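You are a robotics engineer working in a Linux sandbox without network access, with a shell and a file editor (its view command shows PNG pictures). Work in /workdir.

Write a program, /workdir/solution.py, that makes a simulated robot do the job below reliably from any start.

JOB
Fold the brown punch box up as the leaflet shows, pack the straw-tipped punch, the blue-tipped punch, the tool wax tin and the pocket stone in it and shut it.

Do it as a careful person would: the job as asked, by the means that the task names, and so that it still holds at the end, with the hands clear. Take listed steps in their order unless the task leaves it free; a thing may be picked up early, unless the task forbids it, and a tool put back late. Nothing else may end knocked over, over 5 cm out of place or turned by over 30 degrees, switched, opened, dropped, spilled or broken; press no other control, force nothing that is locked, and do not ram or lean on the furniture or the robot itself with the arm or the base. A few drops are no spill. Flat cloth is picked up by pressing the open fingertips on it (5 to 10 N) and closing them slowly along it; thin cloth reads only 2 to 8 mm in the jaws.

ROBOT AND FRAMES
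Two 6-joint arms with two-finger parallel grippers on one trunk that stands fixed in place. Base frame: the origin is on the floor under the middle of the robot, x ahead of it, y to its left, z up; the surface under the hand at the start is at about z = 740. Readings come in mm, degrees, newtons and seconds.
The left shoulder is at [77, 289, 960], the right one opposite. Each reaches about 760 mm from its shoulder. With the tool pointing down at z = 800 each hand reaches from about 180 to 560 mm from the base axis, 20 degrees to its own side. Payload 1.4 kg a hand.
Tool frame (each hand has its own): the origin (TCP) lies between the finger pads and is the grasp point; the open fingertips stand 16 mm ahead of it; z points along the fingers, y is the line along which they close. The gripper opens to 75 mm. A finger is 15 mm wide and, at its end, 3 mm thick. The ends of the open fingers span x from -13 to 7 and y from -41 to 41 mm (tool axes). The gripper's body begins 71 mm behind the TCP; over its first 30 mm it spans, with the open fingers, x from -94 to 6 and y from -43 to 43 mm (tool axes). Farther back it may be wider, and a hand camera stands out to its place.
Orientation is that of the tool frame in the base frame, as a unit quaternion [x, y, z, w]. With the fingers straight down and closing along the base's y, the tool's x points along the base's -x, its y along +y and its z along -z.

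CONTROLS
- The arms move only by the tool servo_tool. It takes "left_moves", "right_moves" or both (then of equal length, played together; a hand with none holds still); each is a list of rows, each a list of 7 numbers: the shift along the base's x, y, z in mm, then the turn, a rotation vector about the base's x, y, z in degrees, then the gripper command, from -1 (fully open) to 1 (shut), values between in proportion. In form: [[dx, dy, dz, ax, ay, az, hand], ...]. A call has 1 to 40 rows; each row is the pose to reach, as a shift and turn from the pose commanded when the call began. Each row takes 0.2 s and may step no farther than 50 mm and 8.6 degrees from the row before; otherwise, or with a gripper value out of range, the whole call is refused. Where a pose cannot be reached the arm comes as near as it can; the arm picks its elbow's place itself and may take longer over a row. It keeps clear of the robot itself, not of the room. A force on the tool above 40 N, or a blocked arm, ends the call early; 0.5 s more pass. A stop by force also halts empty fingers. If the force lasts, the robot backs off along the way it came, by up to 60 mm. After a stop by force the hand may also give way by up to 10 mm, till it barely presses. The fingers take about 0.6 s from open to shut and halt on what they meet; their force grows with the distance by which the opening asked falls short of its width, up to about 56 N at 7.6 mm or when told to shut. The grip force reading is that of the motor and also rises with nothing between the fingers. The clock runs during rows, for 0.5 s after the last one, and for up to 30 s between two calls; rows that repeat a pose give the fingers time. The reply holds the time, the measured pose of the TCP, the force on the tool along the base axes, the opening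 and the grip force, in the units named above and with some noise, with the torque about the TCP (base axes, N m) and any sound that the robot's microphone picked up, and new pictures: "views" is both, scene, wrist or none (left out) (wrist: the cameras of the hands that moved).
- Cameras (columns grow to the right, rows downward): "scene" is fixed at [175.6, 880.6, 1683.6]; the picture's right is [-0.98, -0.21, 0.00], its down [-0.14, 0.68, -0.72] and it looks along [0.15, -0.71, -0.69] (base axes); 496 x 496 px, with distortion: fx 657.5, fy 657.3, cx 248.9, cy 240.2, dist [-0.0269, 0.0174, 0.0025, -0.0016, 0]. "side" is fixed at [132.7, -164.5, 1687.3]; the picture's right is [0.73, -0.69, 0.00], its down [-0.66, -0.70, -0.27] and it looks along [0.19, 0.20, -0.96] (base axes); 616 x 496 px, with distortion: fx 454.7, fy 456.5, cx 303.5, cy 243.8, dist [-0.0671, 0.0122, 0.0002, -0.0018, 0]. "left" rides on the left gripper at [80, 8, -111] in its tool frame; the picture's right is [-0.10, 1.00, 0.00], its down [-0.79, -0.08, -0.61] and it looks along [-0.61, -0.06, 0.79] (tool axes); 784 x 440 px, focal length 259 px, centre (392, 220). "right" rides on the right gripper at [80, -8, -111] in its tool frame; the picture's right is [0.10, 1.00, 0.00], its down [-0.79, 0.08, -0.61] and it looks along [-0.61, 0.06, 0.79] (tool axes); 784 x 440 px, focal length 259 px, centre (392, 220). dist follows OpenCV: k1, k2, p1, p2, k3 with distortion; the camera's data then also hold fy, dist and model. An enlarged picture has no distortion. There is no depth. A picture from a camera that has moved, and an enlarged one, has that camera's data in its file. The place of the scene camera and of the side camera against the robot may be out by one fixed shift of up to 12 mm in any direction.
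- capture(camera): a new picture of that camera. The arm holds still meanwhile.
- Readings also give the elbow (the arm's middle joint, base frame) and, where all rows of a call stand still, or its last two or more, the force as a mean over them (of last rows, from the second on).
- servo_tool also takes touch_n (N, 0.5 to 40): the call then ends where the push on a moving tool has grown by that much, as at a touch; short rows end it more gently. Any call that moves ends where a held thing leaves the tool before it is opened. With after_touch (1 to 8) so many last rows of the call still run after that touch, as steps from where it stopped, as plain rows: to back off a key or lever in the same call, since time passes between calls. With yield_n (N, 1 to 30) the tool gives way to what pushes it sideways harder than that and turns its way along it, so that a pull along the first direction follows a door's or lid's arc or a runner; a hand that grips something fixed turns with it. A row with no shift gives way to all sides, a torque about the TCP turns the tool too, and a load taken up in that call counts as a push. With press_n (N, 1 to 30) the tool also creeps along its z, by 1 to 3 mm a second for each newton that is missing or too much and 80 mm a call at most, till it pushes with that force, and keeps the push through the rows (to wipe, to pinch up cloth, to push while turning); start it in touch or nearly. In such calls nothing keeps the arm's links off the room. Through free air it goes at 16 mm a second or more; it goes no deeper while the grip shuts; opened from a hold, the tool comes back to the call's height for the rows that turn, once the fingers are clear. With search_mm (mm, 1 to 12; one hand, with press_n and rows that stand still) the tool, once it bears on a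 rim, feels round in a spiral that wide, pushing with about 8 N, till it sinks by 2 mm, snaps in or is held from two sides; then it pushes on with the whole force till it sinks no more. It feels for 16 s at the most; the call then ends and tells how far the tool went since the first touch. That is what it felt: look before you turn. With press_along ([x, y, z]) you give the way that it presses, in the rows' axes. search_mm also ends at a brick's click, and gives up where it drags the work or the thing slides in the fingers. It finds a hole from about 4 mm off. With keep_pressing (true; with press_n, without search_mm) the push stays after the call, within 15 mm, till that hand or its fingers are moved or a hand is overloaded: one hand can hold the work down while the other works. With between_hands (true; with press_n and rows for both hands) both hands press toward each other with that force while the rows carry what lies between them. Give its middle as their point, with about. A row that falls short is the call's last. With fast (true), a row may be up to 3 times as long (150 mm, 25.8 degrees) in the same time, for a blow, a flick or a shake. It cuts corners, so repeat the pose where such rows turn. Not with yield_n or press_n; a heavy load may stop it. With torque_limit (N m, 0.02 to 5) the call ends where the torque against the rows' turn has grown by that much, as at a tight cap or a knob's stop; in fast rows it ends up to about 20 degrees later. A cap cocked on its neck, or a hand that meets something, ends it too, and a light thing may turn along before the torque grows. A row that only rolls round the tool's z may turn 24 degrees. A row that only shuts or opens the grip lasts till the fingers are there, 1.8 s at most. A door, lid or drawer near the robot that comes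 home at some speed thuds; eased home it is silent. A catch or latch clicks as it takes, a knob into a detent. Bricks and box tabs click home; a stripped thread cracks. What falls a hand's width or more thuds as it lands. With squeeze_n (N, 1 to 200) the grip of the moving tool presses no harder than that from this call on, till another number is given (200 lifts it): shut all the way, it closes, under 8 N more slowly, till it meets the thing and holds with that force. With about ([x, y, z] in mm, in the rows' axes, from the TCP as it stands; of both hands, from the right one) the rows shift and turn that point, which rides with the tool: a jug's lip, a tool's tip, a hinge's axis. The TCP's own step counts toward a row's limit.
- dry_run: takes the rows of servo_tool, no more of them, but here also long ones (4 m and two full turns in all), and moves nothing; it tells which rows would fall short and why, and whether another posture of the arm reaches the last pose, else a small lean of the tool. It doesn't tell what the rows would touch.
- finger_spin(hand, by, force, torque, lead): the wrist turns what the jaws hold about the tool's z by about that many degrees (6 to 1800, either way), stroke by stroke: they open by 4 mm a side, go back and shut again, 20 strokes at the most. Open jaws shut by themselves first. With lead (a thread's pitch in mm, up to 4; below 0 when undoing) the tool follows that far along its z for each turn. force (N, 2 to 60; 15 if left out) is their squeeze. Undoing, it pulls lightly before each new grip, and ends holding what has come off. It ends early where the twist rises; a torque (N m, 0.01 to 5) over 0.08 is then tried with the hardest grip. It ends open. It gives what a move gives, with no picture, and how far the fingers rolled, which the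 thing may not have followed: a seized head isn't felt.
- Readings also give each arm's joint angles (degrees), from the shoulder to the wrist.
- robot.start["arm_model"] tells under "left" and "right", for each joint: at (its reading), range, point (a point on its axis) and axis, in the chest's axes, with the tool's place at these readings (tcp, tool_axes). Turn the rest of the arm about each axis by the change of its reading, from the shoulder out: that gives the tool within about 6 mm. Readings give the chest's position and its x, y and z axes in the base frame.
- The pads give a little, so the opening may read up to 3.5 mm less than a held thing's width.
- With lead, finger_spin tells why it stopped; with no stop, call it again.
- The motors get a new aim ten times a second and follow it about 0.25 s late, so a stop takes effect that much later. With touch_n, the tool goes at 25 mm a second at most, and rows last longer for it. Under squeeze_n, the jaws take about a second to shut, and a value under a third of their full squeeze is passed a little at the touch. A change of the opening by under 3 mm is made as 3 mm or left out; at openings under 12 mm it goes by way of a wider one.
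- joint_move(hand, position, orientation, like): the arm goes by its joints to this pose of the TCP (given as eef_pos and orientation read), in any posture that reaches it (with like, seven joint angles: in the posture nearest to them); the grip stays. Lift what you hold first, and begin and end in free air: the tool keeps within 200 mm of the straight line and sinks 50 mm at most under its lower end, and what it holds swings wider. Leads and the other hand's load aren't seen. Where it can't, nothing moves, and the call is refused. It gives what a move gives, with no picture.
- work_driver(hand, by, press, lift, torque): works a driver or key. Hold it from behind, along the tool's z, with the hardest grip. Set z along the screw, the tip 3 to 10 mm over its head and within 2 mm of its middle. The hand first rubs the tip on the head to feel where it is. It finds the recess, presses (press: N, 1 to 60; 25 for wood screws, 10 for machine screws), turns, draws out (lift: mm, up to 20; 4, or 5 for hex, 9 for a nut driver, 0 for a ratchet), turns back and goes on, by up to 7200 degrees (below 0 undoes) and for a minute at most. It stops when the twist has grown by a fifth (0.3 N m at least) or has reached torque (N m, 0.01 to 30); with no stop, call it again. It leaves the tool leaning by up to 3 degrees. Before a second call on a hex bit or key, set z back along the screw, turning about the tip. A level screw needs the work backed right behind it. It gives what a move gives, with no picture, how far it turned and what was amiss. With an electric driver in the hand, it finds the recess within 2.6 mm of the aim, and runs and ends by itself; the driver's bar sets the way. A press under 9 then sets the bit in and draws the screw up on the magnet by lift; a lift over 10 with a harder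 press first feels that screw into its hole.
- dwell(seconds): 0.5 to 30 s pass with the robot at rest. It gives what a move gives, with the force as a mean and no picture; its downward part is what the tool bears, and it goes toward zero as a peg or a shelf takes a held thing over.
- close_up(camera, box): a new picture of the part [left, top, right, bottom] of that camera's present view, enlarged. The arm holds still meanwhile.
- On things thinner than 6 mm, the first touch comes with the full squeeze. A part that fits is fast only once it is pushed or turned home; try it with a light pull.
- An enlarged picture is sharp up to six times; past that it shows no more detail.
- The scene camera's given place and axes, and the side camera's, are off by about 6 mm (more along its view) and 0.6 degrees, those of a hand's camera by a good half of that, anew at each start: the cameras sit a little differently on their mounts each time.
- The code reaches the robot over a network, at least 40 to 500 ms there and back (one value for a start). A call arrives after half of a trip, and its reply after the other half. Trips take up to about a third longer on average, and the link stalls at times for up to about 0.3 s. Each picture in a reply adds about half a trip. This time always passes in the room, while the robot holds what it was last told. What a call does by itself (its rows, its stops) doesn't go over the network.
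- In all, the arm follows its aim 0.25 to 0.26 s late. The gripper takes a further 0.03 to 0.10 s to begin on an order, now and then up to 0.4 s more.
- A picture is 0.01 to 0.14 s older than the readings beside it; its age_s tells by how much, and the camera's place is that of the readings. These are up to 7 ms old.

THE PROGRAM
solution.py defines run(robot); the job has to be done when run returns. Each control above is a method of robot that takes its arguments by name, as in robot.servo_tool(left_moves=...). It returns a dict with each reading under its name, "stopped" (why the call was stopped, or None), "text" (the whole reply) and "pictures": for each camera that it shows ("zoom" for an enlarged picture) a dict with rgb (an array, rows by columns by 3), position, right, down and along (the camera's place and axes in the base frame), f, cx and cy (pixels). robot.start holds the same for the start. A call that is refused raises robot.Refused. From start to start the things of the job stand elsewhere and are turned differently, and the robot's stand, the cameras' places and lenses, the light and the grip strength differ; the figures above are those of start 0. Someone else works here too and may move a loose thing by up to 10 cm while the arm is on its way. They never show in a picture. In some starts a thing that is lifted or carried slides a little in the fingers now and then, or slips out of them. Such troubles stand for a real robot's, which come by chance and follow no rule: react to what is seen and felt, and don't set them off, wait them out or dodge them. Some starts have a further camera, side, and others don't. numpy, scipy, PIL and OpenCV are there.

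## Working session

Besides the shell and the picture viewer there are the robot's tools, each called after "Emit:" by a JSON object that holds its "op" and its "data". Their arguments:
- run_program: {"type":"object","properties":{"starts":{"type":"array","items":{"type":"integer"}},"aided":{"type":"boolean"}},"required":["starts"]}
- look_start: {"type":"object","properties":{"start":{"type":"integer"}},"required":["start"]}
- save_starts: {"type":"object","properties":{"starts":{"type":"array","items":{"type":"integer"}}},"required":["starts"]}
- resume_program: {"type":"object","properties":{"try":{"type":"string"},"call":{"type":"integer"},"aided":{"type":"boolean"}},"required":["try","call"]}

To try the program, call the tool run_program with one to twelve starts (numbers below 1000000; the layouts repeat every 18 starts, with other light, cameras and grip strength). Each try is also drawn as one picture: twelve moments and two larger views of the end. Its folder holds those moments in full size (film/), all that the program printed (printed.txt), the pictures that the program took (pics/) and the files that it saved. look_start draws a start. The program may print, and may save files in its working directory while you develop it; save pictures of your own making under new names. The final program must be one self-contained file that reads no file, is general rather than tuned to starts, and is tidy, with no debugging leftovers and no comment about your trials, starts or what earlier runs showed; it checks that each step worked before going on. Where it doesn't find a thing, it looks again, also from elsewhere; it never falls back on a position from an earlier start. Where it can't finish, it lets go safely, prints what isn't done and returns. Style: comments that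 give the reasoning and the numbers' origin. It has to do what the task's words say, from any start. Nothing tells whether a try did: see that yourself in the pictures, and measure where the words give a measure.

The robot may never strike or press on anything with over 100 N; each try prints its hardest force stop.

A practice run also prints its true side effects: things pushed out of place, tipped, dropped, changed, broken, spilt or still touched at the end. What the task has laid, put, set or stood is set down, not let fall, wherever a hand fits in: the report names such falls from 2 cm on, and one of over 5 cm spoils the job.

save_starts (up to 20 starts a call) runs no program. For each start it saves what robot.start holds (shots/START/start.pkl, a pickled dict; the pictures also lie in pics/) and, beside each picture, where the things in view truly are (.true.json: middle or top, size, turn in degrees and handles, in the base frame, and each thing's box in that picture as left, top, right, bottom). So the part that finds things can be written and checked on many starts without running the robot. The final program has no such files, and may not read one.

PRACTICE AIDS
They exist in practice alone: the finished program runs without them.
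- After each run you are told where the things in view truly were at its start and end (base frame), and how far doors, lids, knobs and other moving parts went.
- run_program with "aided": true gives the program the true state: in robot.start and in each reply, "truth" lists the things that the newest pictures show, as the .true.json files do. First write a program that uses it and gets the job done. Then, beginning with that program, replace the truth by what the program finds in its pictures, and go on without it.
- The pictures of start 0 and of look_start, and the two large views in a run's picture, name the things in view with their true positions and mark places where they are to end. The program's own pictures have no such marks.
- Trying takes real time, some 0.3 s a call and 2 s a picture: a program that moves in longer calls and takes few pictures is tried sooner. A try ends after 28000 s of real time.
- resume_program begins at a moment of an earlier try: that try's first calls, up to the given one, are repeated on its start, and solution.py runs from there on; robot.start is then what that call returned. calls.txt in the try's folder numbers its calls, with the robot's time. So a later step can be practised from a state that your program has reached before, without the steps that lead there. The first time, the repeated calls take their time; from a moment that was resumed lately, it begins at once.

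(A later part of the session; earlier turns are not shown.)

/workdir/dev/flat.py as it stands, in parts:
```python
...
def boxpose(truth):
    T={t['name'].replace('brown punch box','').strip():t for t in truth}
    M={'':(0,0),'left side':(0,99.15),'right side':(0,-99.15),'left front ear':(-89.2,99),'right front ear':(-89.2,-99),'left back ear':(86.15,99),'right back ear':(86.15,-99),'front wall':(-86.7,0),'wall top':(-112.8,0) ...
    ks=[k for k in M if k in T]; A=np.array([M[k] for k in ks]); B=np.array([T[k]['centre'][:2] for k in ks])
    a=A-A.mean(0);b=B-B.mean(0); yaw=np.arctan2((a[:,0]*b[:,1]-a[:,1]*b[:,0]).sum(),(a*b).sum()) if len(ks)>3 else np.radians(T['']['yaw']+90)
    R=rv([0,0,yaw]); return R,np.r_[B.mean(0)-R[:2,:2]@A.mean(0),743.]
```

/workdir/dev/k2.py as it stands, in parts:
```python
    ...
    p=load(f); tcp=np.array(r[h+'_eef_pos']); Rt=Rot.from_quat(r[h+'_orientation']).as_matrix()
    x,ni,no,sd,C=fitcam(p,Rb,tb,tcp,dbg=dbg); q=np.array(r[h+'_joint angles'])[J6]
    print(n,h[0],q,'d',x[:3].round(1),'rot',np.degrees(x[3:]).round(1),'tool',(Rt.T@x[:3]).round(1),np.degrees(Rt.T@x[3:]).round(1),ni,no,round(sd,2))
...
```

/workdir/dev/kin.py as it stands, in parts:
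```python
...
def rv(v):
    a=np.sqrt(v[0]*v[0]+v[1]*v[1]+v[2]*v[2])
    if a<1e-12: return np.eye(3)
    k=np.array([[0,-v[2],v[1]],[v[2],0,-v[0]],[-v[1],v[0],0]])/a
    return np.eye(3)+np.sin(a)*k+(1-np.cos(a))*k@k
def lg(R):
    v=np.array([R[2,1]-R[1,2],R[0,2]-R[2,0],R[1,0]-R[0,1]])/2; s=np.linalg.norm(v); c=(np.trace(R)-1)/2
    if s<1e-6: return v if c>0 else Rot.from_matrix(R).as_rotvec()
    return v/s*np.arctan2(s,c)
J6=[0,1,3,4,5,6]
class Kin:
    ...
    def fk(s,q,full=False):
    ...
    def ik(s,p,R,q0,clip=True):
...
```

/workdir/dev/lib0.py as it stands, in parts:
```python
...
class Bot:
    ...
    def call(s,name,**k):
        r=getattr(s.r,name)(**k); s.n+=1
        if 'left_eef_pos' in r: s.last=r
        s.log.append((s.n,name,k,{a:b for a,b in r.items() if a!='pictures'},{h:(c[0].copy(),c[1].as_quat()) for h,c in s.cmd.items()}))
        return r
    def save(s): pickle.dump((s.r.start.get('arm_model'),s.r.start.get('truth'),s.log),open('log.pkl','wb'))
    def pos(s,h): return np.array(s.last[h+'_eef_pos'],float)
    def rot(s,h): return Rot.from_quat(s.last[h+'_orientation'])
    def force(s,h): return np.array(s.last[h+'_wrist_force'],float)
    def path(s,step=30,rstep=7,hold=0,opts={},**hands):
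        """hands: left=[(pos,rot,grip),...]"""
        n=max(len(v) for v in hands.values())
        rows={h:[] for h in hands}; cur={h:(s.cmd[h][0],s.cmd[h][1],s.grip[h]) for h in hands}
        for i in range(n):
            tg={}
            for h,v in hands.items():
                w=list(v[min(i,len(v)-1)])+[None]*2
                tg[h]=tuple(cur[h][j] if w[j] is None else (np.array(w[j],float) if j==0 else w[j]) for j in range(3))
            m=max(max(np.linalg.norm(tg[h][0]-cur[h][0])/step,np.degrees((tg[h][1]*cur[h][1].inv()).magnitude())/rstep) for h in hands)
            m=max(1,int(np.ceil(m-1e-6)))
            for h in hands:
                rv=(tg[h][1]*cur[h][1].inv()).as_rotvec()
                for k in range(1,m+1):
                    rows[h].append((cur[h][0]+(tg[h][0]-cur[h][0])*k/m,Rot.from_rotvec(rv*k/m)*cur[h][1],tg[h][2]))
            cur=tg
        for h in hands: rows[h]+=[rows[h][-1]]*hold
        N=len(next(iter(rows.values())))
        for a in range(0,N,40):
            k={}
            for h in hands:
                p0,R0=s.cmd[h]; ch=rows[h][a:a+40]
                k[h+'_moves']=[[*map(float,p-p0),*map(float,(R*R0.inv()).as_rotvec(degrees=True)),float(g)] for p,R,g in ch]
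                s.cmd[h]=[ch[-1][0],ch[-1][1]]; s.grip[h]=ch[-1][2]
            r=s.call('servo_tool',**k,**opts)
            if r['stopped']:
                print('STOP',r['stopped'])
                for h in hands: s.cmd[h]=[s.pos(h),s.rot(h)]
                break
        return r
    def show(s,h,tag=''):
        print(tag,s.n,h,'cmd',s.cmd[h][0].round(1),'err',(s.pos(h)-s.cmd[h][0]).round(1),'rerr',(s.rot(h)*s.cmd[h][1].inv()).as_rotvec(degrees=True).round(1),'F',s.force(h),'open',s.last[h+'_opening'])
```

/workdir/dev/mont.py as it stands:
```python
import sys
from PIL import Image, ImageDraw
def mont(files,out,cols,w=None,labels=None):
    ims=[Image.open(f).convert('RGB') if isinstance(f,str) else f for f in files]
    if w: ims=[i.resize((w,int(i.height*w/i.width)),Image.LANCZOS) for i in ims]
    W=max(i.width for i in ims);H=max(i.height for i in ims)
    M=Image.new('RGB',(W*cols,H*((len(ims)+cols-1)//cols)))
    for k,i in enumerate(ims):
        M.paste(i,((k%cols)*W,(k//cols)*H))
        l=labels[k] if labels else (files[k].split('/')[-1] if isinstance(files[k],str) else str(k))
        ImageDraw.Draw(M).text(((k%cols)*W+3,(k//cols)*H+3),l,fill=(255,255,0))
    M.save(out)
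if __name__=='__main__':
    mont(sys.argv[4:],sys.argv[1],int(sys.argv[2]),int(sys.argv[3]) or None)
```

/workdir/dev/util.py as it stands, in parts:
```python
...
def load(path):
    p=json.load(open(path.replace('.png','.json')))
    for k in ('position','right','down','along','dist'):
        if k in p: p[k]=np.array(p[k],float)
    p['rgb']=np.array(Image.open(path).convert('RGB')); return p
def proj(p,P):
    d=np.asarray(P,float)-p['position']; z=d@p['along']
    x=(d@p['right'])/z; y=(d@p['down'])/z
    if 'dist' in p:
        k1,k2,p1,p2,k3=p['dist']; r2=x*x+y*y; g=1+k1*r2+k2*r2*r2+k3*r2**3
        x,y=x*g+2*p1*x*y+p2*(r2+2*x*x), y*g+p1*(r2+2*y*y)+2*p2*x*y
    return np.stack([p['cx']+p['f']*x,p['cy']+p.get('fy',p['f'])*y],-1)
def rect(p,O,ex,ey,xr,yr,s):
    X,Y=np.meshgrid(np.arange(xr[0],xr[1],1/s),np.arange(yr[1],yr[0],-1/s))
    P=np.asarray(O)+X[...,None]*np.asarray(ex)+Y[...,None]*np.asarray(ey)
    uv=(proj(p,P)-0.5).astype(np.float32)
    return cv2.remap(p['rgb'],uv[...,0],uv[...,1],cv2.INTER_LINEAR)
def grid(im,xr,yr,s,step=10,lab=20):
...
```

View /workdir/dev/m1.png

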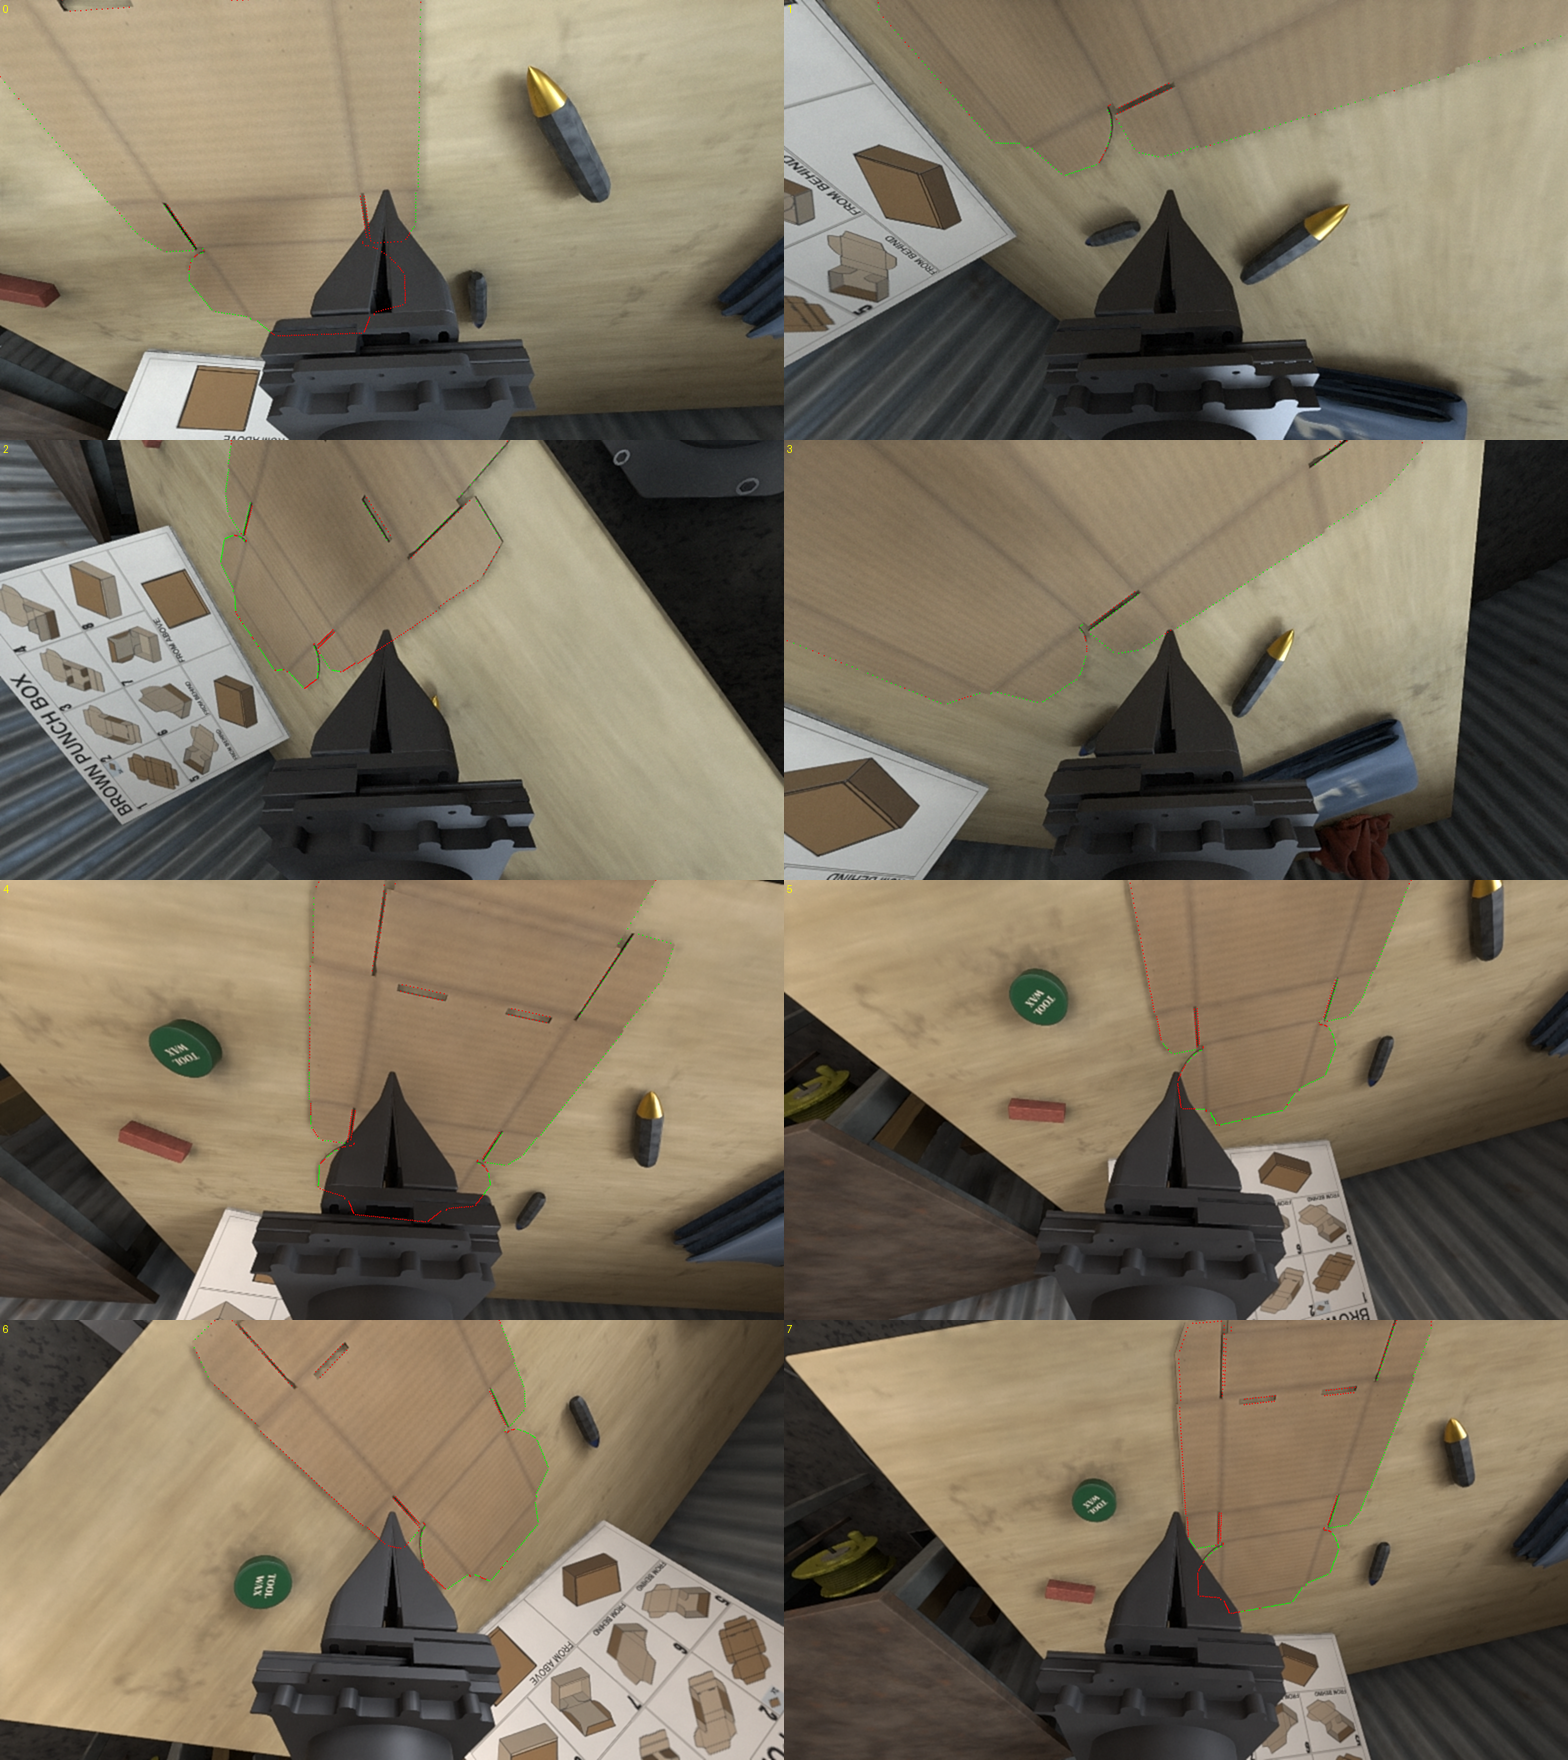

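```bash
cd /workdir; cat > dev/k3.py <<'E'
import sys; sys.path.insert(0,'dev')
from kin import *
import pickle
from scipy.optimize import least_squares
np.set_printoptions(suppress=True,linewidth=200)
def grav(K,q):
    p,R,J,P=K.fk(q,True); A=J[3:].T
    pts=[(1,(P[1]+P[2])/2,1.47),(2,(P[2]+P[3])/2,.98),(3,P[4],.47),(4,P[5],.4),(5,p+R@[-42,0,-95],.6)]
    return np.array([sum(np.cross(c-P[i],[0,0,-9.81*m])@A[i] for j,c,m in pts if j>=i) for i in range(6)])/1000
for run in sys.argv[1:]:
  am,out=pickle.load(open(run+'/fit.pkl','rb'))
  for h in('left','right'):
    D=[o for o in out if o[0]==h and o[6]>100]; K=Kin(am[h],np.array([0,0,960.]))
    for mode in (0,1):
        def res(z,raw=False):
            o=[]
            for _,q,tcp,Rt,x,C,ni,r in D:
                J=K.fk(q,True)[2]; t=grav(K,q); dq=z[:6].copy()
                if mode: dq[1:5]+=z[12:16]*t[1:5]
                e=J@np.radians(dq)+np.r_[Rt@z[6:9],Rt@np.radians(z[9:12])]-x
                if raw: o.append(np.r_[q,t,e[:3],np.degrees(e[3:])])
                else: o.append(np.linalg.cholesky(np.linalg.inv(C+np.diag([.7]*3+[.002]*3)**2)).T@e)
            if raw: return np.array(o)
            return np.r_[np.ravel(o),z[:6]/2,z[6:9]/3,z[9:12]/.5,z[12:]/1]
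        s=least_squares(res,np.zeros(16),loss='soft_l1'); z=s.x
        print(run,h,mode,'dq',z[:6].round(2),'cam',z[6:12].round(2),'c',z[12:].round(2),'mad',np.median(abs(res(z,True)[:,12:]),0).round(2))
    print(res(z,True).round(1))
E
python3 dev/k3.py runs/004_start2 runs/004_start13
```

```text
runs/004_start2 left 0 dq [ 0.08  0.98 -0.45  0.21  0.76 -1.16] cam [-0.75  3.32 -3.61 -0.13  0.47  0.01] c [0. 0. 0. 0.] mad [0.8  1.18 1.44 0.16 0.23 0.12]
runs/004_start2 left 1 dq [ 0.02  0.98 -0.18  0.15  0.75 -1.22] cam [-0.51  3.   -2.4  -0.06  0.6   0.03] c [-0.02 -0.04  0.32  0.7 ] mad [0.57 1.23 1.11 0.13 0.22 0.12]
[[ 32.5  66.8  41.8  70.9  89.7  32.4   0.   12.6   5.    0.2   0.   -0.   -1.2   0.9  -1.2  -0.1   0.2  -0.2]
 [ 33.1  80.4  14.2  86.   89.6  33.    0.   13.1   4.9   0.2   0.   -0.   -0.4  -0.1  -3.2  -0.    0.7  -0.2]
 [ 33.7  46.7  83.6  50.1  89.6  33.6   0.   10.5   4.5   0.2   0.   -0.   -0.1  -1.5   1.2   0.   -0.2  -0.1]
 [ 40.   32.5 100.5  39.5  89.6 107.7   0.    9.1   4.6   0.4   0.   -0.   -0.8  -1.6   1.7  -0.4   0.    0.1]
 [ 27.8  37.8  98.   22.5  95.7  93.6   0.    9.9   4.9   0.8  -0.   -0.    0.1   1.6   0.4   0.1   0.2   0.4]
 [ 28.6  42.5  96.9  23.6  62.   91.8   0.   10.1   4.6   0.6   0.3  -0.   -0.5  -0.2  -0.8  -0.1   0.   -0. ]
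 [ 40.4  39.4  92.1  53.9  93.7  90.1   0.    9.6   4.3   0.   -0.    0.   -0.8   0.3   0.2   0.1   0.2  -0. ]
 [ 31.5  42.3  83.6  40.3  77.6  69.5   0.   10.6   5.    0.6   0.1  -0.    0.8   1.1   0.   -0.2   0.    0.2]
 [ 25.9  19.1 139.6 -13.2  72.5  80.1   0.    6.5   3.8   1.1   0.1  -0.    0.4   1.9   1.1   0.    0.2   0.4]
 [ 32.3  46.4  83.9  40.5  51.2  27.2   0.   10.7   4.7   0.4   0.3  -0.   -0.6  -0.6  -1.5  -0.3  -0.2  -0. ]
 [ 36.3  51.2  72.9  47.2  59.    5.6   0.   11.4   4.9   0.4   0.3  -0.   -0.4  -1.3  -0.7  -0.3  -0.4  -0.2]
 [ 28.3  20.  136.2 -19.4  67.8  43.5   0.    7.    4.2   1.2   0.2  -0.    1.3   0.9   0.3   0.    0.    0.5]
 [ 32.3  72.7  26.   85.8  95.4  90.8   0.   12.8   4.9   0.1  -0.    0.    6.1  -4.6   8.9  -1.1  -1.9   0.1]
 [ 28.7  74.5  24.5  85.7  81.8 -12.7   0.   12.8   4.9   0.    0.1  -0.   -0.4   0.6   0.5  -0.   -0.   -0.1]
 [ 41.   72.6  22.2  76.1  96.6  13.8   0.   13.1   5.2   0.4  -0.1   0.    0.3  -2.8   2.8  -0.2  -0.5   0.1]
 [ 43.6  61.2  52.7  59.  107.4  29.4   0.   12.4   5.1   0.4  -0.2   0.   -7.    2.2  -5.4   0.8   1.   -0.1]]
runs/004_start2 right 0 dq [ 0.5  -0.09  0.46 -1.01  0.96 -1.23] cam [ 8.46 -0.53 -8.5   0.07  0.05 -0.07] c [0. 0. 0. 0.] mad [0.62 0.6  0.63 0.23 0.08 0.15]
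runs/004_start2 right 1 dq [ 0.4  -1.17 -0.18 -0.89  0.71 -1.34] cam [ 7.91 -0.84 -5.48  0.12  0.05 -0.06] c [0.06 0.16 0.53 1.3 ] mad [0.47 0.57 0.58 0.16 0.11 0.18]
[[ 25.2  36.7  92.8  50.7  89.7  25.1   0.    9.5   4.5   0.2   0.   -0.   -1.6   0.3   0.6  -0.2  -0.2  -0. ]
 [ 19.6  71.8  19.4  87.8  89.9  19.6   0.   12.8   4.9   0.2   0.   -0.    0.4  -1.9  -0.2   0.1   0.1   0. ]
 [ 19.6  71.8  19.4  87.8  89.8  19.6   0.   12.8   4.9   0.2   0.   -0.    0.5  -1.2  -0.1   0.1   0.1  -0. ]
 [ 17.8  50.   61.8  67.3  76.8  23.5   0.   11.3   5.    0.2   0.1  -0.    0.3  -0.6   0.9   0.2  -0.1  -0.2]
 [  8.2  28.5  89.7  52.7  81.   28.    0.    9.1   5.1   0.4   0.1  -0.    0.3   0.9   0.3  -0.3  -0.2  -0.3]
 [ 28.2  17.3 113.3  33.4  90.4  18.5   0.    7.4   4.9   0.6  -0.   -0.   -0.7  -0.2  -0.    0.1   0.    0.2]
 [  6.4  45.4  61.1  69.   58.3 -50.9   0.   11.    5.1   0.3   0.3  -0.    1.4  -0.5  -0.2  -0.   -0.    0.1]
 [  9.2  25.7 112.   20.   77.4  65.9   0.    8.4   4.8   0.8   0.1  -0.    0.3   0.7   0.5   0.3   0.1   0.3]
 [ -1.6  31.9 102.   42.3  58.1  49.9   0.    8.8   4.5   0.3   0.3  -0.    0.8  -0.4   0.8  -0.4   0.1  -0. ]
 [  9.7  29.8 103.1  13.4  62.2  -5.9   0.    9.3   5.2   1.    0.2  -0.    0.5   0.6  -0.8   0.2   0.2   0.2]
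 [ 15.9  12.8 124.6  19.4  59.  -40.3   0.    6.6   4.8   0.8   0.3  -0.   -0.6   0.5  -0.6   0.2  -0.    0.3]
 [ 19.6  27.6  92.9  47.2  86.6 -41.3   0.    9.    5.2   0.5   0.    0.    0.    0.   -0.9  -0.   -0.    0.1]
 [  6.5  24.1  96.7  59.6  80.1  22.5   0.    8.2   4.8   0.2   0.1  -0.   -0.5   2.4  -1.6  -0.3  -0.3  -0.6]
 [  9.8  50.9  73.1  71.7  71.1  34.3   0.   10.7   4.3  -0.3   0.2  -0.   -0.6   0.9   1.8  -0.4   0.3   0.1]
 [  4.4  25.7 122.6  -6.3  59.1  53.7   0.    8.1   4.5   1.1   0.2  -0.    1.5  -0.4   1.    0.2   0.3  -0.1]
 [ 11.2  65.4  27.7  87.3  61.8  -2.    0.   12.4   4.9   0.2   0.3  -0.    0.5   1.5  -0.4  -0.    0.    0.3]]
runs/004_start13 left 0 dq [-0.83  1.83 -1.77  2.5   0.14  2.05] cam [-1.46  1.78 -4.91 -0.33 -0.05 -0.12] c [0. 0. 0. 0.] mad [1.09 2.06 0.88 0.18 0.28 0.13]
runs/004_start13 left 1 dq [-0.95  2.15 -3.56  2.18  0.29  1.92] cam [-0.72  1.31 -3.79 -0.21  0.04 -0.11] c [-0.04  0.35  1.03 -0.08] mad [0.92 2.25 0.85 0.22 0.15 0.16]
[[ 33.3  50.   73.2  56.2  89.6  33.2   0.   11.1   4.8   0.2   0.   -0.   -2.3  -0.1  -1.7  -0.2   0.   -0. ]
 [ 37.1  45.3  82.5  53.3  89.6  37.1   0.   10.4   4.6   0.1   0.    0.   -8.1   3.1  -4.1   0.2   0.7  -0.2]
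 [ 43.8  30.4  99.1  43.   90.3 111.5   0.    8.9   4.8   0.4   0.   -0.   -1.1  -3.5   1.8  -0.3   0.   -0. ]
 [ 31.3  34.7  98.5  25.4  97.   96.7   0.    9.7   5.    0.8  -0.1  -0.   -0.9   3.7  -0.5   0.3   0.3   0.3]
 [ 31.8  38.9  98.6  24.2  62.8  95.1   0.    9.9   4.7   0.7   0.3  -0.   -1.   -0.7  -0.4  -0.1  -0.2  -0. ]
 [ 44.   37.5  90.3  57.8  93.3  93.4   0.    9.5   4.5   0.   -0.    0.   -1.2  -4.6   1.4  -0.2   0.1  -0.2]
 [ 34.5  39.3  84.3  42.   78.2  72.2   0.   10.4   5.1   0.6   0.1  -0.    0.1   1.4  -0.1  -0.1   0.    0.2]
 [ 30.7  13.8 140.2  -9.3  75.1  83.7   0.    6.1   4.2   1.1   0.1  -0.    0.7   0.1   2.2   0.4   0.1   0.5]
 [ 35.4  42.7  85.4  40.4  52.   31.2   0.   10.5   4.9   0.5   0.3  -0.   -0.1  -2.5  -0.3  -0.2  -0.2   0. ]
 [ 39.3  48.5  73.1  47.9  59.5   8.7   0.   11.2   5.1   0.5   0.3  -0.   -0.6  -3.2   0.3  -0.2  -0.4  -0.2]
 [ 32.5  15.3 136.5 -16.4  70.7  46.7   0.    6.7   4.5   1.2   0.1  -0.    0.2  -0.6   1.3   0.7   0.1   0.9]
 [ 34.9  69.2  29.1  83.5  95.1  92.3   0.   12.7   5.    0.1  -0.    0.    4.3  -2.   -0.2   1.2  -1.8   0.7]
 [ 31.1  71.   27.   82.   80.9 -11.    0.   12.8   5.    0.2   0.1  -0.   -0.3   1.   -0.2  -0.    0.2   0. ]
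 [ 41.3  72.8  18.4  81.7  93.2  11.2   0.   13.    5.1   0.4  -0.    0.    1.   -3.2   1.2   0.1   0.    0. ]]
runs/004_start13 right 0 dq [ 0.66 -1.27  2.24 -3.37  0.88 -1.52] cam [ 0.18  1.19  1.94 -0.32  0.2  -0.11] c [0. 0. 0. 0.] mad [0.88 1.03 0.65 0.25 0.17 0.08]
runs/004_start13 right 1 dq [ 0.69 -1.55  1.38 -3.45  0.72 -1.51] cam [-0.12  0.45  3.15 -0.24  0.19 -0.1 ] c [-0.    0.22  0.3   0.93] mad [1.04 1.07 0.67 0.35 0.14 0.1 ]
[[ 31.4  30.6 102.6  47.1  89.7  31.3   0.    8.6   4.4   0.2   0.   -0.    0.7  -1.   -0.3   0.2  -0.2   0.2]
 [ 23.8  52.9  56.2  70.8  89.8  23.9   0.   11.6   5.    0.2   0.   -0.    3.9  -0.6   0.8  -0.1   0.   -0.1]
 [ 27.4  70.8  32.   77.7  89.7  27.3   0.   12.8   5.    0.2   0.   -0.   -1.    1.1  -4.1  -0.9   1.4   0.3]
 [ 26.8  52.3  68.7  56.6  77.1  32.5   0.   11.4   4.9   0.2   0.1  -0.   13.9   5.7  10.2   1.2  -1.9  -0.1]
 [ 18.9  29.8  98.5  41.8  82.9  38.2   0.    9.    4.9   0.4   0.1  -0.    1.6  -0.4  -1.1   0.1   0.1   0.3]
 [ 39.9  26.  111.7  26.9  93.3  29.5   0.    8.2   4.6   0.6  -0.   -0.   -0.3  -1.7   0.1   0.3  -0.1   0.1]
 [ 15.5  42.1  76.8  51.2  59.7 -40.    0.   10.6   5.1   0.4   0.3  -0.    1.9   0.1  -0.2  -0.2   0.2  -0. ]
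 [ 20.5  30.7 117.1   8.4  81.6  76.4   0.    8.5   4.3   0.8   0.1  -0.    0.2   0.2   0.7   0.4   0.1   0.1]
 [  9.5  33.1 112.7  24.2  59.2  62.4   0.    8.5   4.    0.4   0.3  -0.    0.7  -0.6  -0.1  -0.4   0.1   0.1]
 [ 20.2  33.  109.4  -0.6  68.3   3.4   0.    9.4   4.9   1.1   0.2  -0.   -1.2   1.6   0.4   0.3   0.1  -0.1]
 [ 29.8  18.5 130.2   1.8  65.6 -26.5   0.    7.    4.4   0.9   0.2  -0.   -2.4  -1.4  -0.5   0.4   0.1  -0. ]
 [ 30.2  32.   96.7  38.8  89.1 -30.3   0.    9.3   4.9   0.5   0.    0.    0.6  -1.3  -0.8   0.2  -0.    0.1]
 [ 18.4  25.4 105.4  48.4  80.4  34.6   0.    8.1   4.5   0.2   0.1  -0.    2.2  -1.5  -0.5  -0.5   0.4   0.1]
 [ 19.4  52.5  80.3  60.   68.6  44.    0.   10.6   4.1  -0.2   0.2  -0.    0.2   1.1   1.4  -0.1   0.3   0.4]
 [ 16.2  31.6 128.5 -22.3  66.2  63.3   0.    8.2   3.9   1.2   0.2  -0.    0.8  -0.1   2.    0.5   0.3  -0.1]]
```

```bash
cd /workdir; cat > dev/r2.py <<'E'
import sys; sys.path.insert(0,'dev')
from util import *
from mont import mont
from scipy.spatial.transform import Rotation as Rot
R=Rot.from_quat([0.0, 0.925, 0.38, 0.001]).as_matrix(); t=np.array([430.6, -150.6, 852.4])
p=load('runs/003_start2/pics/033_zoom.png')
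xr=(-140,120);yr=(-30,230)
a=grid(np.clip(rect(p,t+R[:,1]*5,R[:,0],-R[:,2],xr,yr,3)*1.6,0,255).astype(np.uint8),xr,yr,3)
import pickle
ims=[]
for s in range(18):
    d=pickle.load(open(f'shots/{s}/start.pkl','rb'))
    for h in('left',):
        R=Rot.from_quat(d[h+'_orientation']).as_matrix(); t=np.array(d[h+'_eef_pos']); p=d['pictures'][h]
        if s<3: print(R.T@(p['position']-t),R.T@p['right'],R.T@p['down'],R.T@p['along'])
        xr=(-65,65);yr=(-30,100)
        ims.append(rect(p,t+R[:,0]*6,R[:,1],-R[:,2],xr,yr,6))
b=grid(np.clip(np.median(ims,0)*2,0,255).astype(np.uint8),xr,yr,6)
mont([Image.fromarray(a),Image.fromarray(b)],'dev/m1.png',2)
E
python3 dev/r2.py
```

```text
[  80.50894981    7.28708467 -111.42435729] [-0.09731493  0.99521738 -0.00136145] [-0.78733332 -0.07785538 -0.61161105] [-0.60887036 -0.05833978  0.79112083]
[  80.80933354    8.17733339 -111.66661467] [-0.09737605  0.99520599  0.0023887 ] [-0.78642951 -0.07543238 -0.61297865] [-0.60989908 -0.06162477  0.79012922]
[  79.99851657    7.84629143 -111.92914302] [-0.09584135  0.99534661  0.0022385 ] [-0.78733629 -0.07444071 -0.61192855] [-0.60895082 -0.06037705  0.79090503]
```

View /workdir/dev/m1.png

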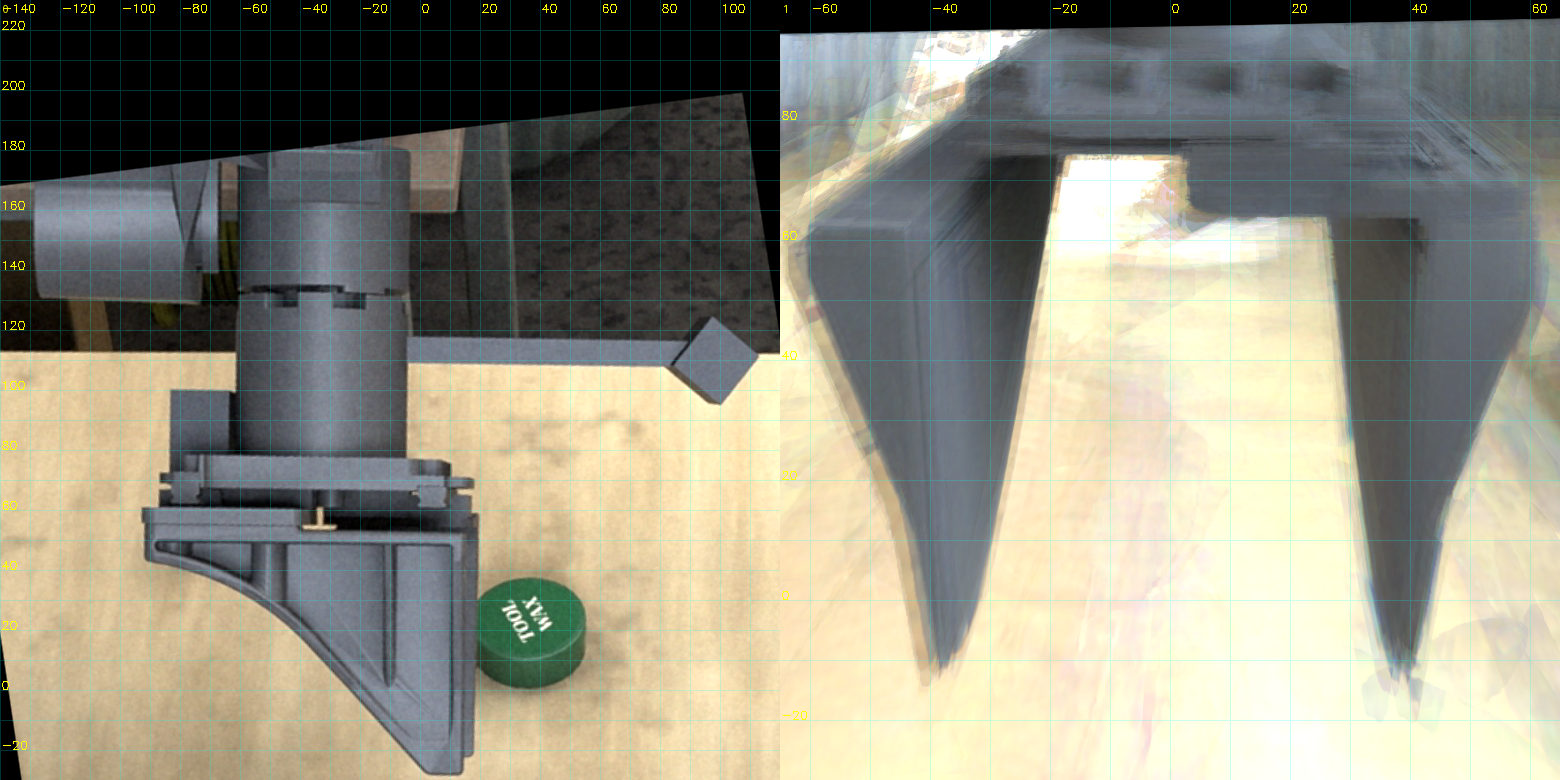

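```bash
cd /workdir; cat > dev/lib1.py <<'E'
import sys; sys.path.insert(0,'/workdir/dev')
import numpy as np, pickle
from kin import *
from util import proj
from flat import boxpose
np.set_printoptions(suppress=True,linewidth=200,precision=1)
def Rx(a): return rv([np.radians(a),0,0])
def Ry(a): return rv([0,np.radians(a),0])
def Rz(a): return rv([0,0,np.radians(a)])
DOWN=np.diag([-1.,1,-1]); TIP=np.array([.5,0,16.]); HS=('left','right')
CAL={13:{'left':[-0.83,1.83,-1.77,2.5,0.14,2.05],'right':[0.66,-1.27,2.24,-3.37,0.88,-1.52]}}
class Bot:
    """poses are TRUE fingertip poses in the box frame (z=0 table)"""
    def __init__(s,robot,cal,Rb=None,tb=None):
        s.r=robot; s.last=robot.start; s.log=[]; s.n=0; s.cams={k:v for k,v in robot.start['pictures'].items()}
        am=robot.start.get('arm_model') or pickle.load(open('/workdir/shots/13/start.pkl','rb'))['arm_model']
        for k,v in pickle.load(open('/workdir/shots/13/start.pkl','rb'))['pictures'].items(): s.cams.setdefault(k,v)
        s.K={h:Kin(am[h],np.array([0,0,960.])) for h in HS}; s.dq={h:np.array(cal[h]) for h in HS}
        s.off={h:np.zeros(3) for h in HS}
        s.qc={h:s.q(h) for h in HS}
        s.grip={h:1-2*s.last[h+'_opening']/75 for h in HS}
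        for h in HS: s.grip[h]=float(np.clip(s.grip[h],-1,1))
        if Rb is None: Rb,tb=boxpose(robot.start['truth']); tb[2]=740
        s.Rb,s.tb=Rb,tb
    def q(s,h): return s.K[h].ik(np.array(s.last[h+'_eef_pos']),Rot.from_quat(s.last[h+'_orientation']).as_matrix(),np.array(s.last[h+'_joint angles'])[J6],False)[0]
    def tip(s,h,q=None):
        p,R=s.K[h].fk((s.q(h) if q is None else q)+s.dq[h]); return s.Rb.T@(p+R@TIP+s.off[h]-s.tb),s.Rb.T@R
    def call(s,name,**k):
        r=getattr(s.r,name)(**k); s.n+=1
        if 'left_eef_pos' in r: s.last=r
        s.log.append((s.n,name,k,{a:b for a,b in r.items() if a!='pictures'},{h:s.qc[h].copy() for h in HS}))
        pickle.dump(s.log,open('log.pkl','wb'))
        return r
    def force(s,h): return s.Rb.T@np.array(s.last[h+'_wrist_force'],float)
    def path(s,step=30,rstep=7,hold=1,opts={},**hands):
        n=max(len(v) for v in hands.values())
        rows={h:[] for h in hands}; cur={h:(*s.tip(h,s.qc[h]),s.grip[h]) for h in hands}; q={h:s.qc[h] for h in hands}
        for i in range(n):
            tg={}
            for h,v in hands.items():
                w=list(v[min(i,len(v)-1)])+[None]*2
                tg[h]=tuple(cur[h][j] if w[j] is None else (np.array(w[j],float) if j==0 else w[j]) for j in range(3))
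            m=max(max(np.linalg.norm(tg[h][0]-cur[h][0])/step,np.degrees(np.linalg.norm(lg(tg[h][1]@cur[h][1].T)))/rstep) for h in hands)
            m=max(1,int(np.ceil(m-1e-3)))
            for h in hands:
                v=lg(tg[h][1]@cur[h][1].T)
                for k in range(1,m+1):
                    R=s.Rb@rv(v*k/m)@cur[h][1]; p=s.Rb@(cur[h][0]+(tg[h][0]-cur[h][0])*k/m)+s.tb-s.off[h]-R@TIP
                    qq,e=s.K[h].ik(p,R,q[h]+s.dq[h],False); qq=qq-s.dq[h]
                    lo,hi=s.K[h].rng.T
                    if e>1 or (qq<lo+1).any() or (qq>hi-1).any(): raise RuntimeError(f'unreachable {h} wp {i} {qq} {e}')
                    q[h]=qq; rows[h].append((qq,tg[h][2]))
            cur=tg
        for h in hands: rows[h]+=[rows[h][-1]]*hold
        N=len(next(iter(rows.values())))
        for a in range(0,N,40):
            k={}
            for h in hands:
                p0,R0=s.K[h].fk(s.qc[h]); ch=rows[h][a:a+40]; k[h+'_moves']=[]
                for qq,g in ch:
                    p,R=s.K[h].fk(qq); k[h+'_moves'].append([*map(float,p-p0),*map(float,np.degrees(lg(R@R0.T))),float(g)])
                s.qc[h]=ch[-1][0]; s.grip[h]=ch[-1][1]
            r=s.call('servo_tool',**k,**opts)
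            ex=[l for l in r['text'].split('\n') if not l.startswith(('left_','right_','chest','time')) and 'joints allow' not in l]
            if ex: print('  !!',ex)
            if r['stopped']:
                print('STOP',r['stopped'])
                for h in hands: s.qc[h]=s.q(h)
                break
        return r
    def show(s,tag='',hs=HS):
        print(s.n,tag,' | '.join(f"{h[0]} {s.tip(h)[0]} c-a {s.tip(h,s.qc[h])[0]-s.tip(h)[0]} F {s.force(h)} o {s.last[h+'_opening']}" for h in hs))
    def zoom(s,P=(0,0,20),half=150,cam='scene',tag=''):
        p=s.cams[cam]; P=s.Rb@np.array(P,float)+s.tb; c=proj(p,P); h=half*p['f']/np.linalg.norm(P-p['position'])
        H,W=p['rgb'].shape[:2]; hx=h*W/H; c=np.clip(c,[hx,h],[W-hx,H-h])
        r=s.call('close_up',camera=cam,box=[int(c[0]-hx),int(c[1]-h),int(c[0]+hx),int(c[1]+h)]); s.truth(r,tag); return r
    def truth(s,r,tag=''):
        o=[]
        for t in r.get('truth',[]):
            n=t['name'].replace('brown punch box','').strip()
            if n=='': o.insert(0,f"box {s.Rb.T@(t['centre']-s.tb)} yaw {t['yaw']+90-np.degrees(lg(s.Rb)[2]):.0f} tilt {t['tilt']}")
            elif 'now' in t and abs(t['now'])>.5: o.append(f"{''.join(w[0] for w in n.split())}={t['now']:.0f}")
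        print('   T',s.n,tag,' '.join(o))
def arc(c,ex,r,a): return np.array(c,float)+r*(np.array(ex)*np.cos(np.radians(a))+np.array([0,0,1])*np.sin(np.radians(a)))
E
cat > solution.py <<'E'
import sys; sys.path.insert(0,'/workdir/dev')
from lib1 import *
def run(robot):
    b=Bot(robot,CAL[13])
    RL=Rx(-25)@DOWN; RR=Rx(35)@DOWN
    b.path(left=[([0,60,100],RL,1),([0,30,15],)],right=[([0,-140,100],RR,1),([0,-135,15],)],hold=3); b.show('above')
    for z in (8,4,0,-4,-8,-12,-16):
        b.path(left=[([0,30,z+3],)],right=[([0,-135,z],)],hold=2); b.show(f'z{z}')
    b.path(right=[([0,-135,-5],)],hold=2); b.show()
    b.zoom([0,-100,20],80)
    for y in (-125,-118,-112):
        b.path(right=[([0,y,-5],)],hold=2,step=5); b.show(f'y{y}')
    b.call('capture',camera='right')
    for a in (0,10,20,30,45,60,75,90):
        b.path(right=[(arc([0,-76.5,1.5],[0,-1,0],36,a),)],hold=2,step=5); b.show(f'a{a}')
        b.zoom([0,-100,20],80)
    b.path(right=[([0,-140,36],)],hold=2); b.zoom([0,-100,20],80)
    b.call('dwell',seconds=10); b.zoom([0,-100,20],80)
E
```

```text
(no output)
```

Emit:
{"op": "run_program", "data": {"starts": [13], "aided": true}}

```text
start 13: the program ran to its end; ended at 43 s after 34 calls; force stops 1, the hardest at 40 N; side effects: punch box is still touched; picture: runs/005_start13/film.png
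truly, at the start (base frame, mm): brown punch box middle [360.0, -50.0, 741.0], turned -93.0 degrees; straw-tipped punch middle [471.0, 128.0, 749.0], turned -31.0 degrees; brown punch box inside top [361.0, -50.0, 743.0], turned -93.0 degrees; blue-tipped punch middle [395.0, 243.0, 748.0], turned -146.0 degrees; tool wax tin middle [406.0, -231.0, 749.0], turned -53.0 degrees; pocket stone middle [499.0, -212.0, 748.0], turned -100.0 degrees; brown punch box right side middle [354.0, -149.0, 741.0], turned to -0.0 degrees (shut 90.0, open 0.0); brown punch box left front ear middle [276.0, 54.0, 741.0], turned to -0.0 degrees (shut 90.0, open 0.0); brown punch box left side middle [365.0, 49.0, 741.0], turned to -0.0 degrees (shut 90.0, open 0.0); brown punch box right back ear middle [440.0, -154.0, 741.0], turned to 0.0 degrees (shut 90.0, open 0.0); brown punch box right front ear middle [265.0, -144.0, 741.0], turned to -0.0 degrees (shut 90.0, open 0.0); brown punch box left back ear middle [451.0, 44.0, 741.0], turned to 0.0 degrees (shut 90.0, open 0.0); brown punch box front wall middle [273.0, -45.0, 741.0], turned to -0.0 degrees (shut 90.0, open 0.0); brown punch box back wall middle [446.0, -55.0, 741.0], turned to -0.0 degrees (shut 90.0, open 0.0); brown punch box wall top middle [247.0, -44.0, 741.0], turned to -0.0 degrees (shut 90.0, open 0.0); brown punch box inner wall middle [222.0, -42.0, 741.0], turned to -0.0 degrees (shut 90.0, open 0.0)
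truly, at the end (base frame, mm): brown punch box middle [362.0, -46.0, 741.0], turned -94.0 degrees; straw-tipped punch middle [471.0, 128.0, 749.0], turned -31.0 degrees; brown punch box inside top [363.0, -46.0, 743.0], turned -94.0 degrees; blue-tipped punch middle [395.0, 243.0, 748.0], turned -146.0 degrees; tool wax tin middle [406.0, -231.0, 749.0], turned -53.0 degrees; pocket stone middle [499.0, -212.0, 748.0], turned -100.0 degrees; brown punch box left side middle [368.0, 53.0, 742.0], turned to 0.0 degrees (shut 90.0, open 0.0); brown punch box right side middle [355.0, -145.0, 741.0], turned to -0.0 degrees (shut 90.0, open 0.0); brown punch box front wall middle [275.0, -40.0, 742.0], turned to 0.0 degrees (shut 90.0, open 0.0); brown punch box back wall middle [448.0, -51.0, 741.0], turned to 0.0 degrees (shut 90.0, open 0.0); brown punch box left back ear middle [454.0, 48.0, 742.0], turned to 0.0 degrees (shut 90.0, open 0.0); brown punch box left front ear middle [279.0, 59.0, 742.0], turned to 0.0 degrees (shut 90.0, open 0.0); brown punch box right back ear middle [441.0, -150.0, 742.0], turned to 0.1 degrees (shut 90.0, open 0.0); brown punch box right front ear middle [266.0, -139.0, 742.0], turned to 0.1 degrees (shut 90.0, open 0.0); brown punch box wall top middle [249.0, -38.0, 742.0], turned to -0.0 degrees (shut 90.0, open 0.0); brown punch box inner wall middle [224.0, -37.0, 742.0], turned to -0.0 degrees (shut 90.0, open 0.0)
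truly, parts that move: brown punch box right side turns from 90 (shut) to 0 (open) degrees: -0 at the start, -0.1 to -0 on the way, -0 at the end; brown punch box left front ear turns from 90 (shut) to 0 (open) degrees: -0 at the start, -0 to -0 on the way, 0 at the end; brown punch box left side turns from 90 (shut) to 0 (open) degrees: -0 at the start, -0 to -0 on the way, 0 at the end; brown punch box right back ear turns from 90 (shut) to 0 (open) degrees: 0 at the start, 0 to 0.1 on the way, 0.1 at the end; brown punch box right front ear turns from 90 (shut) to 0 (open) degrees: -0 at the start, -0 to 0.1 on the way, 0.1 at the end; brown punch box left back ear turns from 90 (shut) to 0 (open) degrees: 0 at the start, 0 to 0 on the way, 0 at the end; brown punch box front wall turns from 90 (shut) to 0 (open) degrees: -0 at the start, -0 to -0 on the way, 0 at the end; brown punch box back wall turns from 90 (shut) to 0 (open) degrees: -0 at the start, -0 to -0 on the way, 0 at the end
se is now the measured one']
STOP stopped in row 2 (right hand): the force on the tool passed its limit at 40 N (the readings are from after the stop); the commanded pose is now the measured one
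12 y-118 l [-0.5 30.  -0.4] c-a [  0.5   0.  -12.6] F [ 0.2  0.6 -0.8] o 0.0 | r [   1.4 -123.4    4. ] c-a [0. 0. 0.] F [0.1 0.2 1.1] o 0.0
  !! ['stops so far: 1, the hardest at 40 N']
13 y-112 l [-0.5 30.  -0.6] c-a [  0.5   0.  -12.4] F [ 0.5  0.  -1. ] o 0.0 | r [   2.9 -116.2    1.5] c-a [-2.9  4.2 -6.5] F [ 0.7 -2.7  5.6] o 0.0
  !! ['stops so far: 1, the hardest at 40 N']
15 a0 l [-0.6 30.  -0.6] c-a [  0.6   0.  -12.4] F [0.5 0.2 0.7] o 0.0 | r [   2.9 -116.2    1.7] c-a [-2.9  3.7 -0.2] F [ 1.8 -0.8  2.2] o 0.0
   T 16  box [2.2 4.2 2. ] yaw -1 tilt 0
  !! ['stops so far: 1, the hardest at 40 N']
17 a10 l [-0.5 30.  -0.6] c-a [  0.5   0.  -12.4] F [-0.4  0.6 -0.2] o 0.0 | r [  -0.3 -115.8    1.9] c-a [0.3 3.8 5.8] F [ 0.5 -0.3 -0.7] o 0.0
   T 18  box [2.2 4.2 1. ] yaw -1 tilt 0
  !! ['stops so far: 1, the hardest at 40 N']
19 a20 l [-0.5 30.  -0.6] c-a [  0.5   0.  -12.4] F [-0.4  1.3  0.5] o 0.0 | r [  -0.6 -112.8    8.9] c-a [0.6 2.4 4.9] F [ 0.1  0.2 -0.5] o 0.0
   T 20  box [2.2 4.2 1. ] yaw -1 tilt 0
  !! ['stops so far: 1, the hardest at 40 N']
21 a30 l [-0.5 30.  -0.6] c-a [  0.5   0.  -12.4] F [-0.2 -0.4  0.2] o 0.0 | r [  -1.4 -110.5   15.1] c-a [1.4 2.8 4.4] F [ 0.5  0.3 -0.7] o 0.0
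   T 22  box [2.2 4.2 1. ] yaw -1 tilt 0
  !! ['stops so far: 1, the hardest at 40 N']
23 a45 l [-0.5 30.  -0.6] c-a [  0.5   0.  -12.4] F [0.4 0.  0.4] o 0.0 | r [  -2.  -104.9   21.6] c-a [2.  3.  5.3] F [ 0.7 -0.1 -1.4] o 0.0
   T 24  box [2.2 4.2 1. ] yaw -1 tilt 0
  !! ['stops so far: 1, the hardest at 40 N']
25 a60 l [-0.5 30.  -0.6] c-a [  0.5   0.  -12.4] F [ 0.  -0.5  0.1] o 0.0 | r [ -1.2 -98.1  26.8] c-a [1.2 3.6 5.9] F [-0.4  0.3 -0.5] o 0.0
   T 26  box [2.2 4.2 1. ] yaw -1 tilt 0
  !! ['stops so far: 1, the hardest at 40 N']
27 a75 l [-0.5 29.9 -0.6] c-a [  0.5   0.1 -12.4] F [-1.  -0.1  0.4] o 0.0 | r [ -3.2 -89.2  30.2] c-a [3.1 3.4 6.1] F [-0.8 -0.2 -0.2] o 0.0
   T 28  box [2.2 4.2 1. ] yaw -1 tilt 0
  !! ['stops so far: 1, the hardest at 40 N']
29 a90 l [-0.5 29.9 -0.6] c-a [  0.5   0.1 -12.4] F [0.8 0.1 0.1] o 0.0 | r [ -5.3 -80.9  31.1] c-a [5.3 4.4 6.4] F [-0.8 -0.8 -0.5] o 0.0
   T 30  box [2.2 4.2 1. ] yaw -1 tilt 0
  !! ['stops so far: 1, the hardest at 40 N']
   T 32  box [2.2 4.2 1. ] yaw -1 tilt 0
   T 34  box [2.2 4.2 1. ] yaw -1 tilt 0
```

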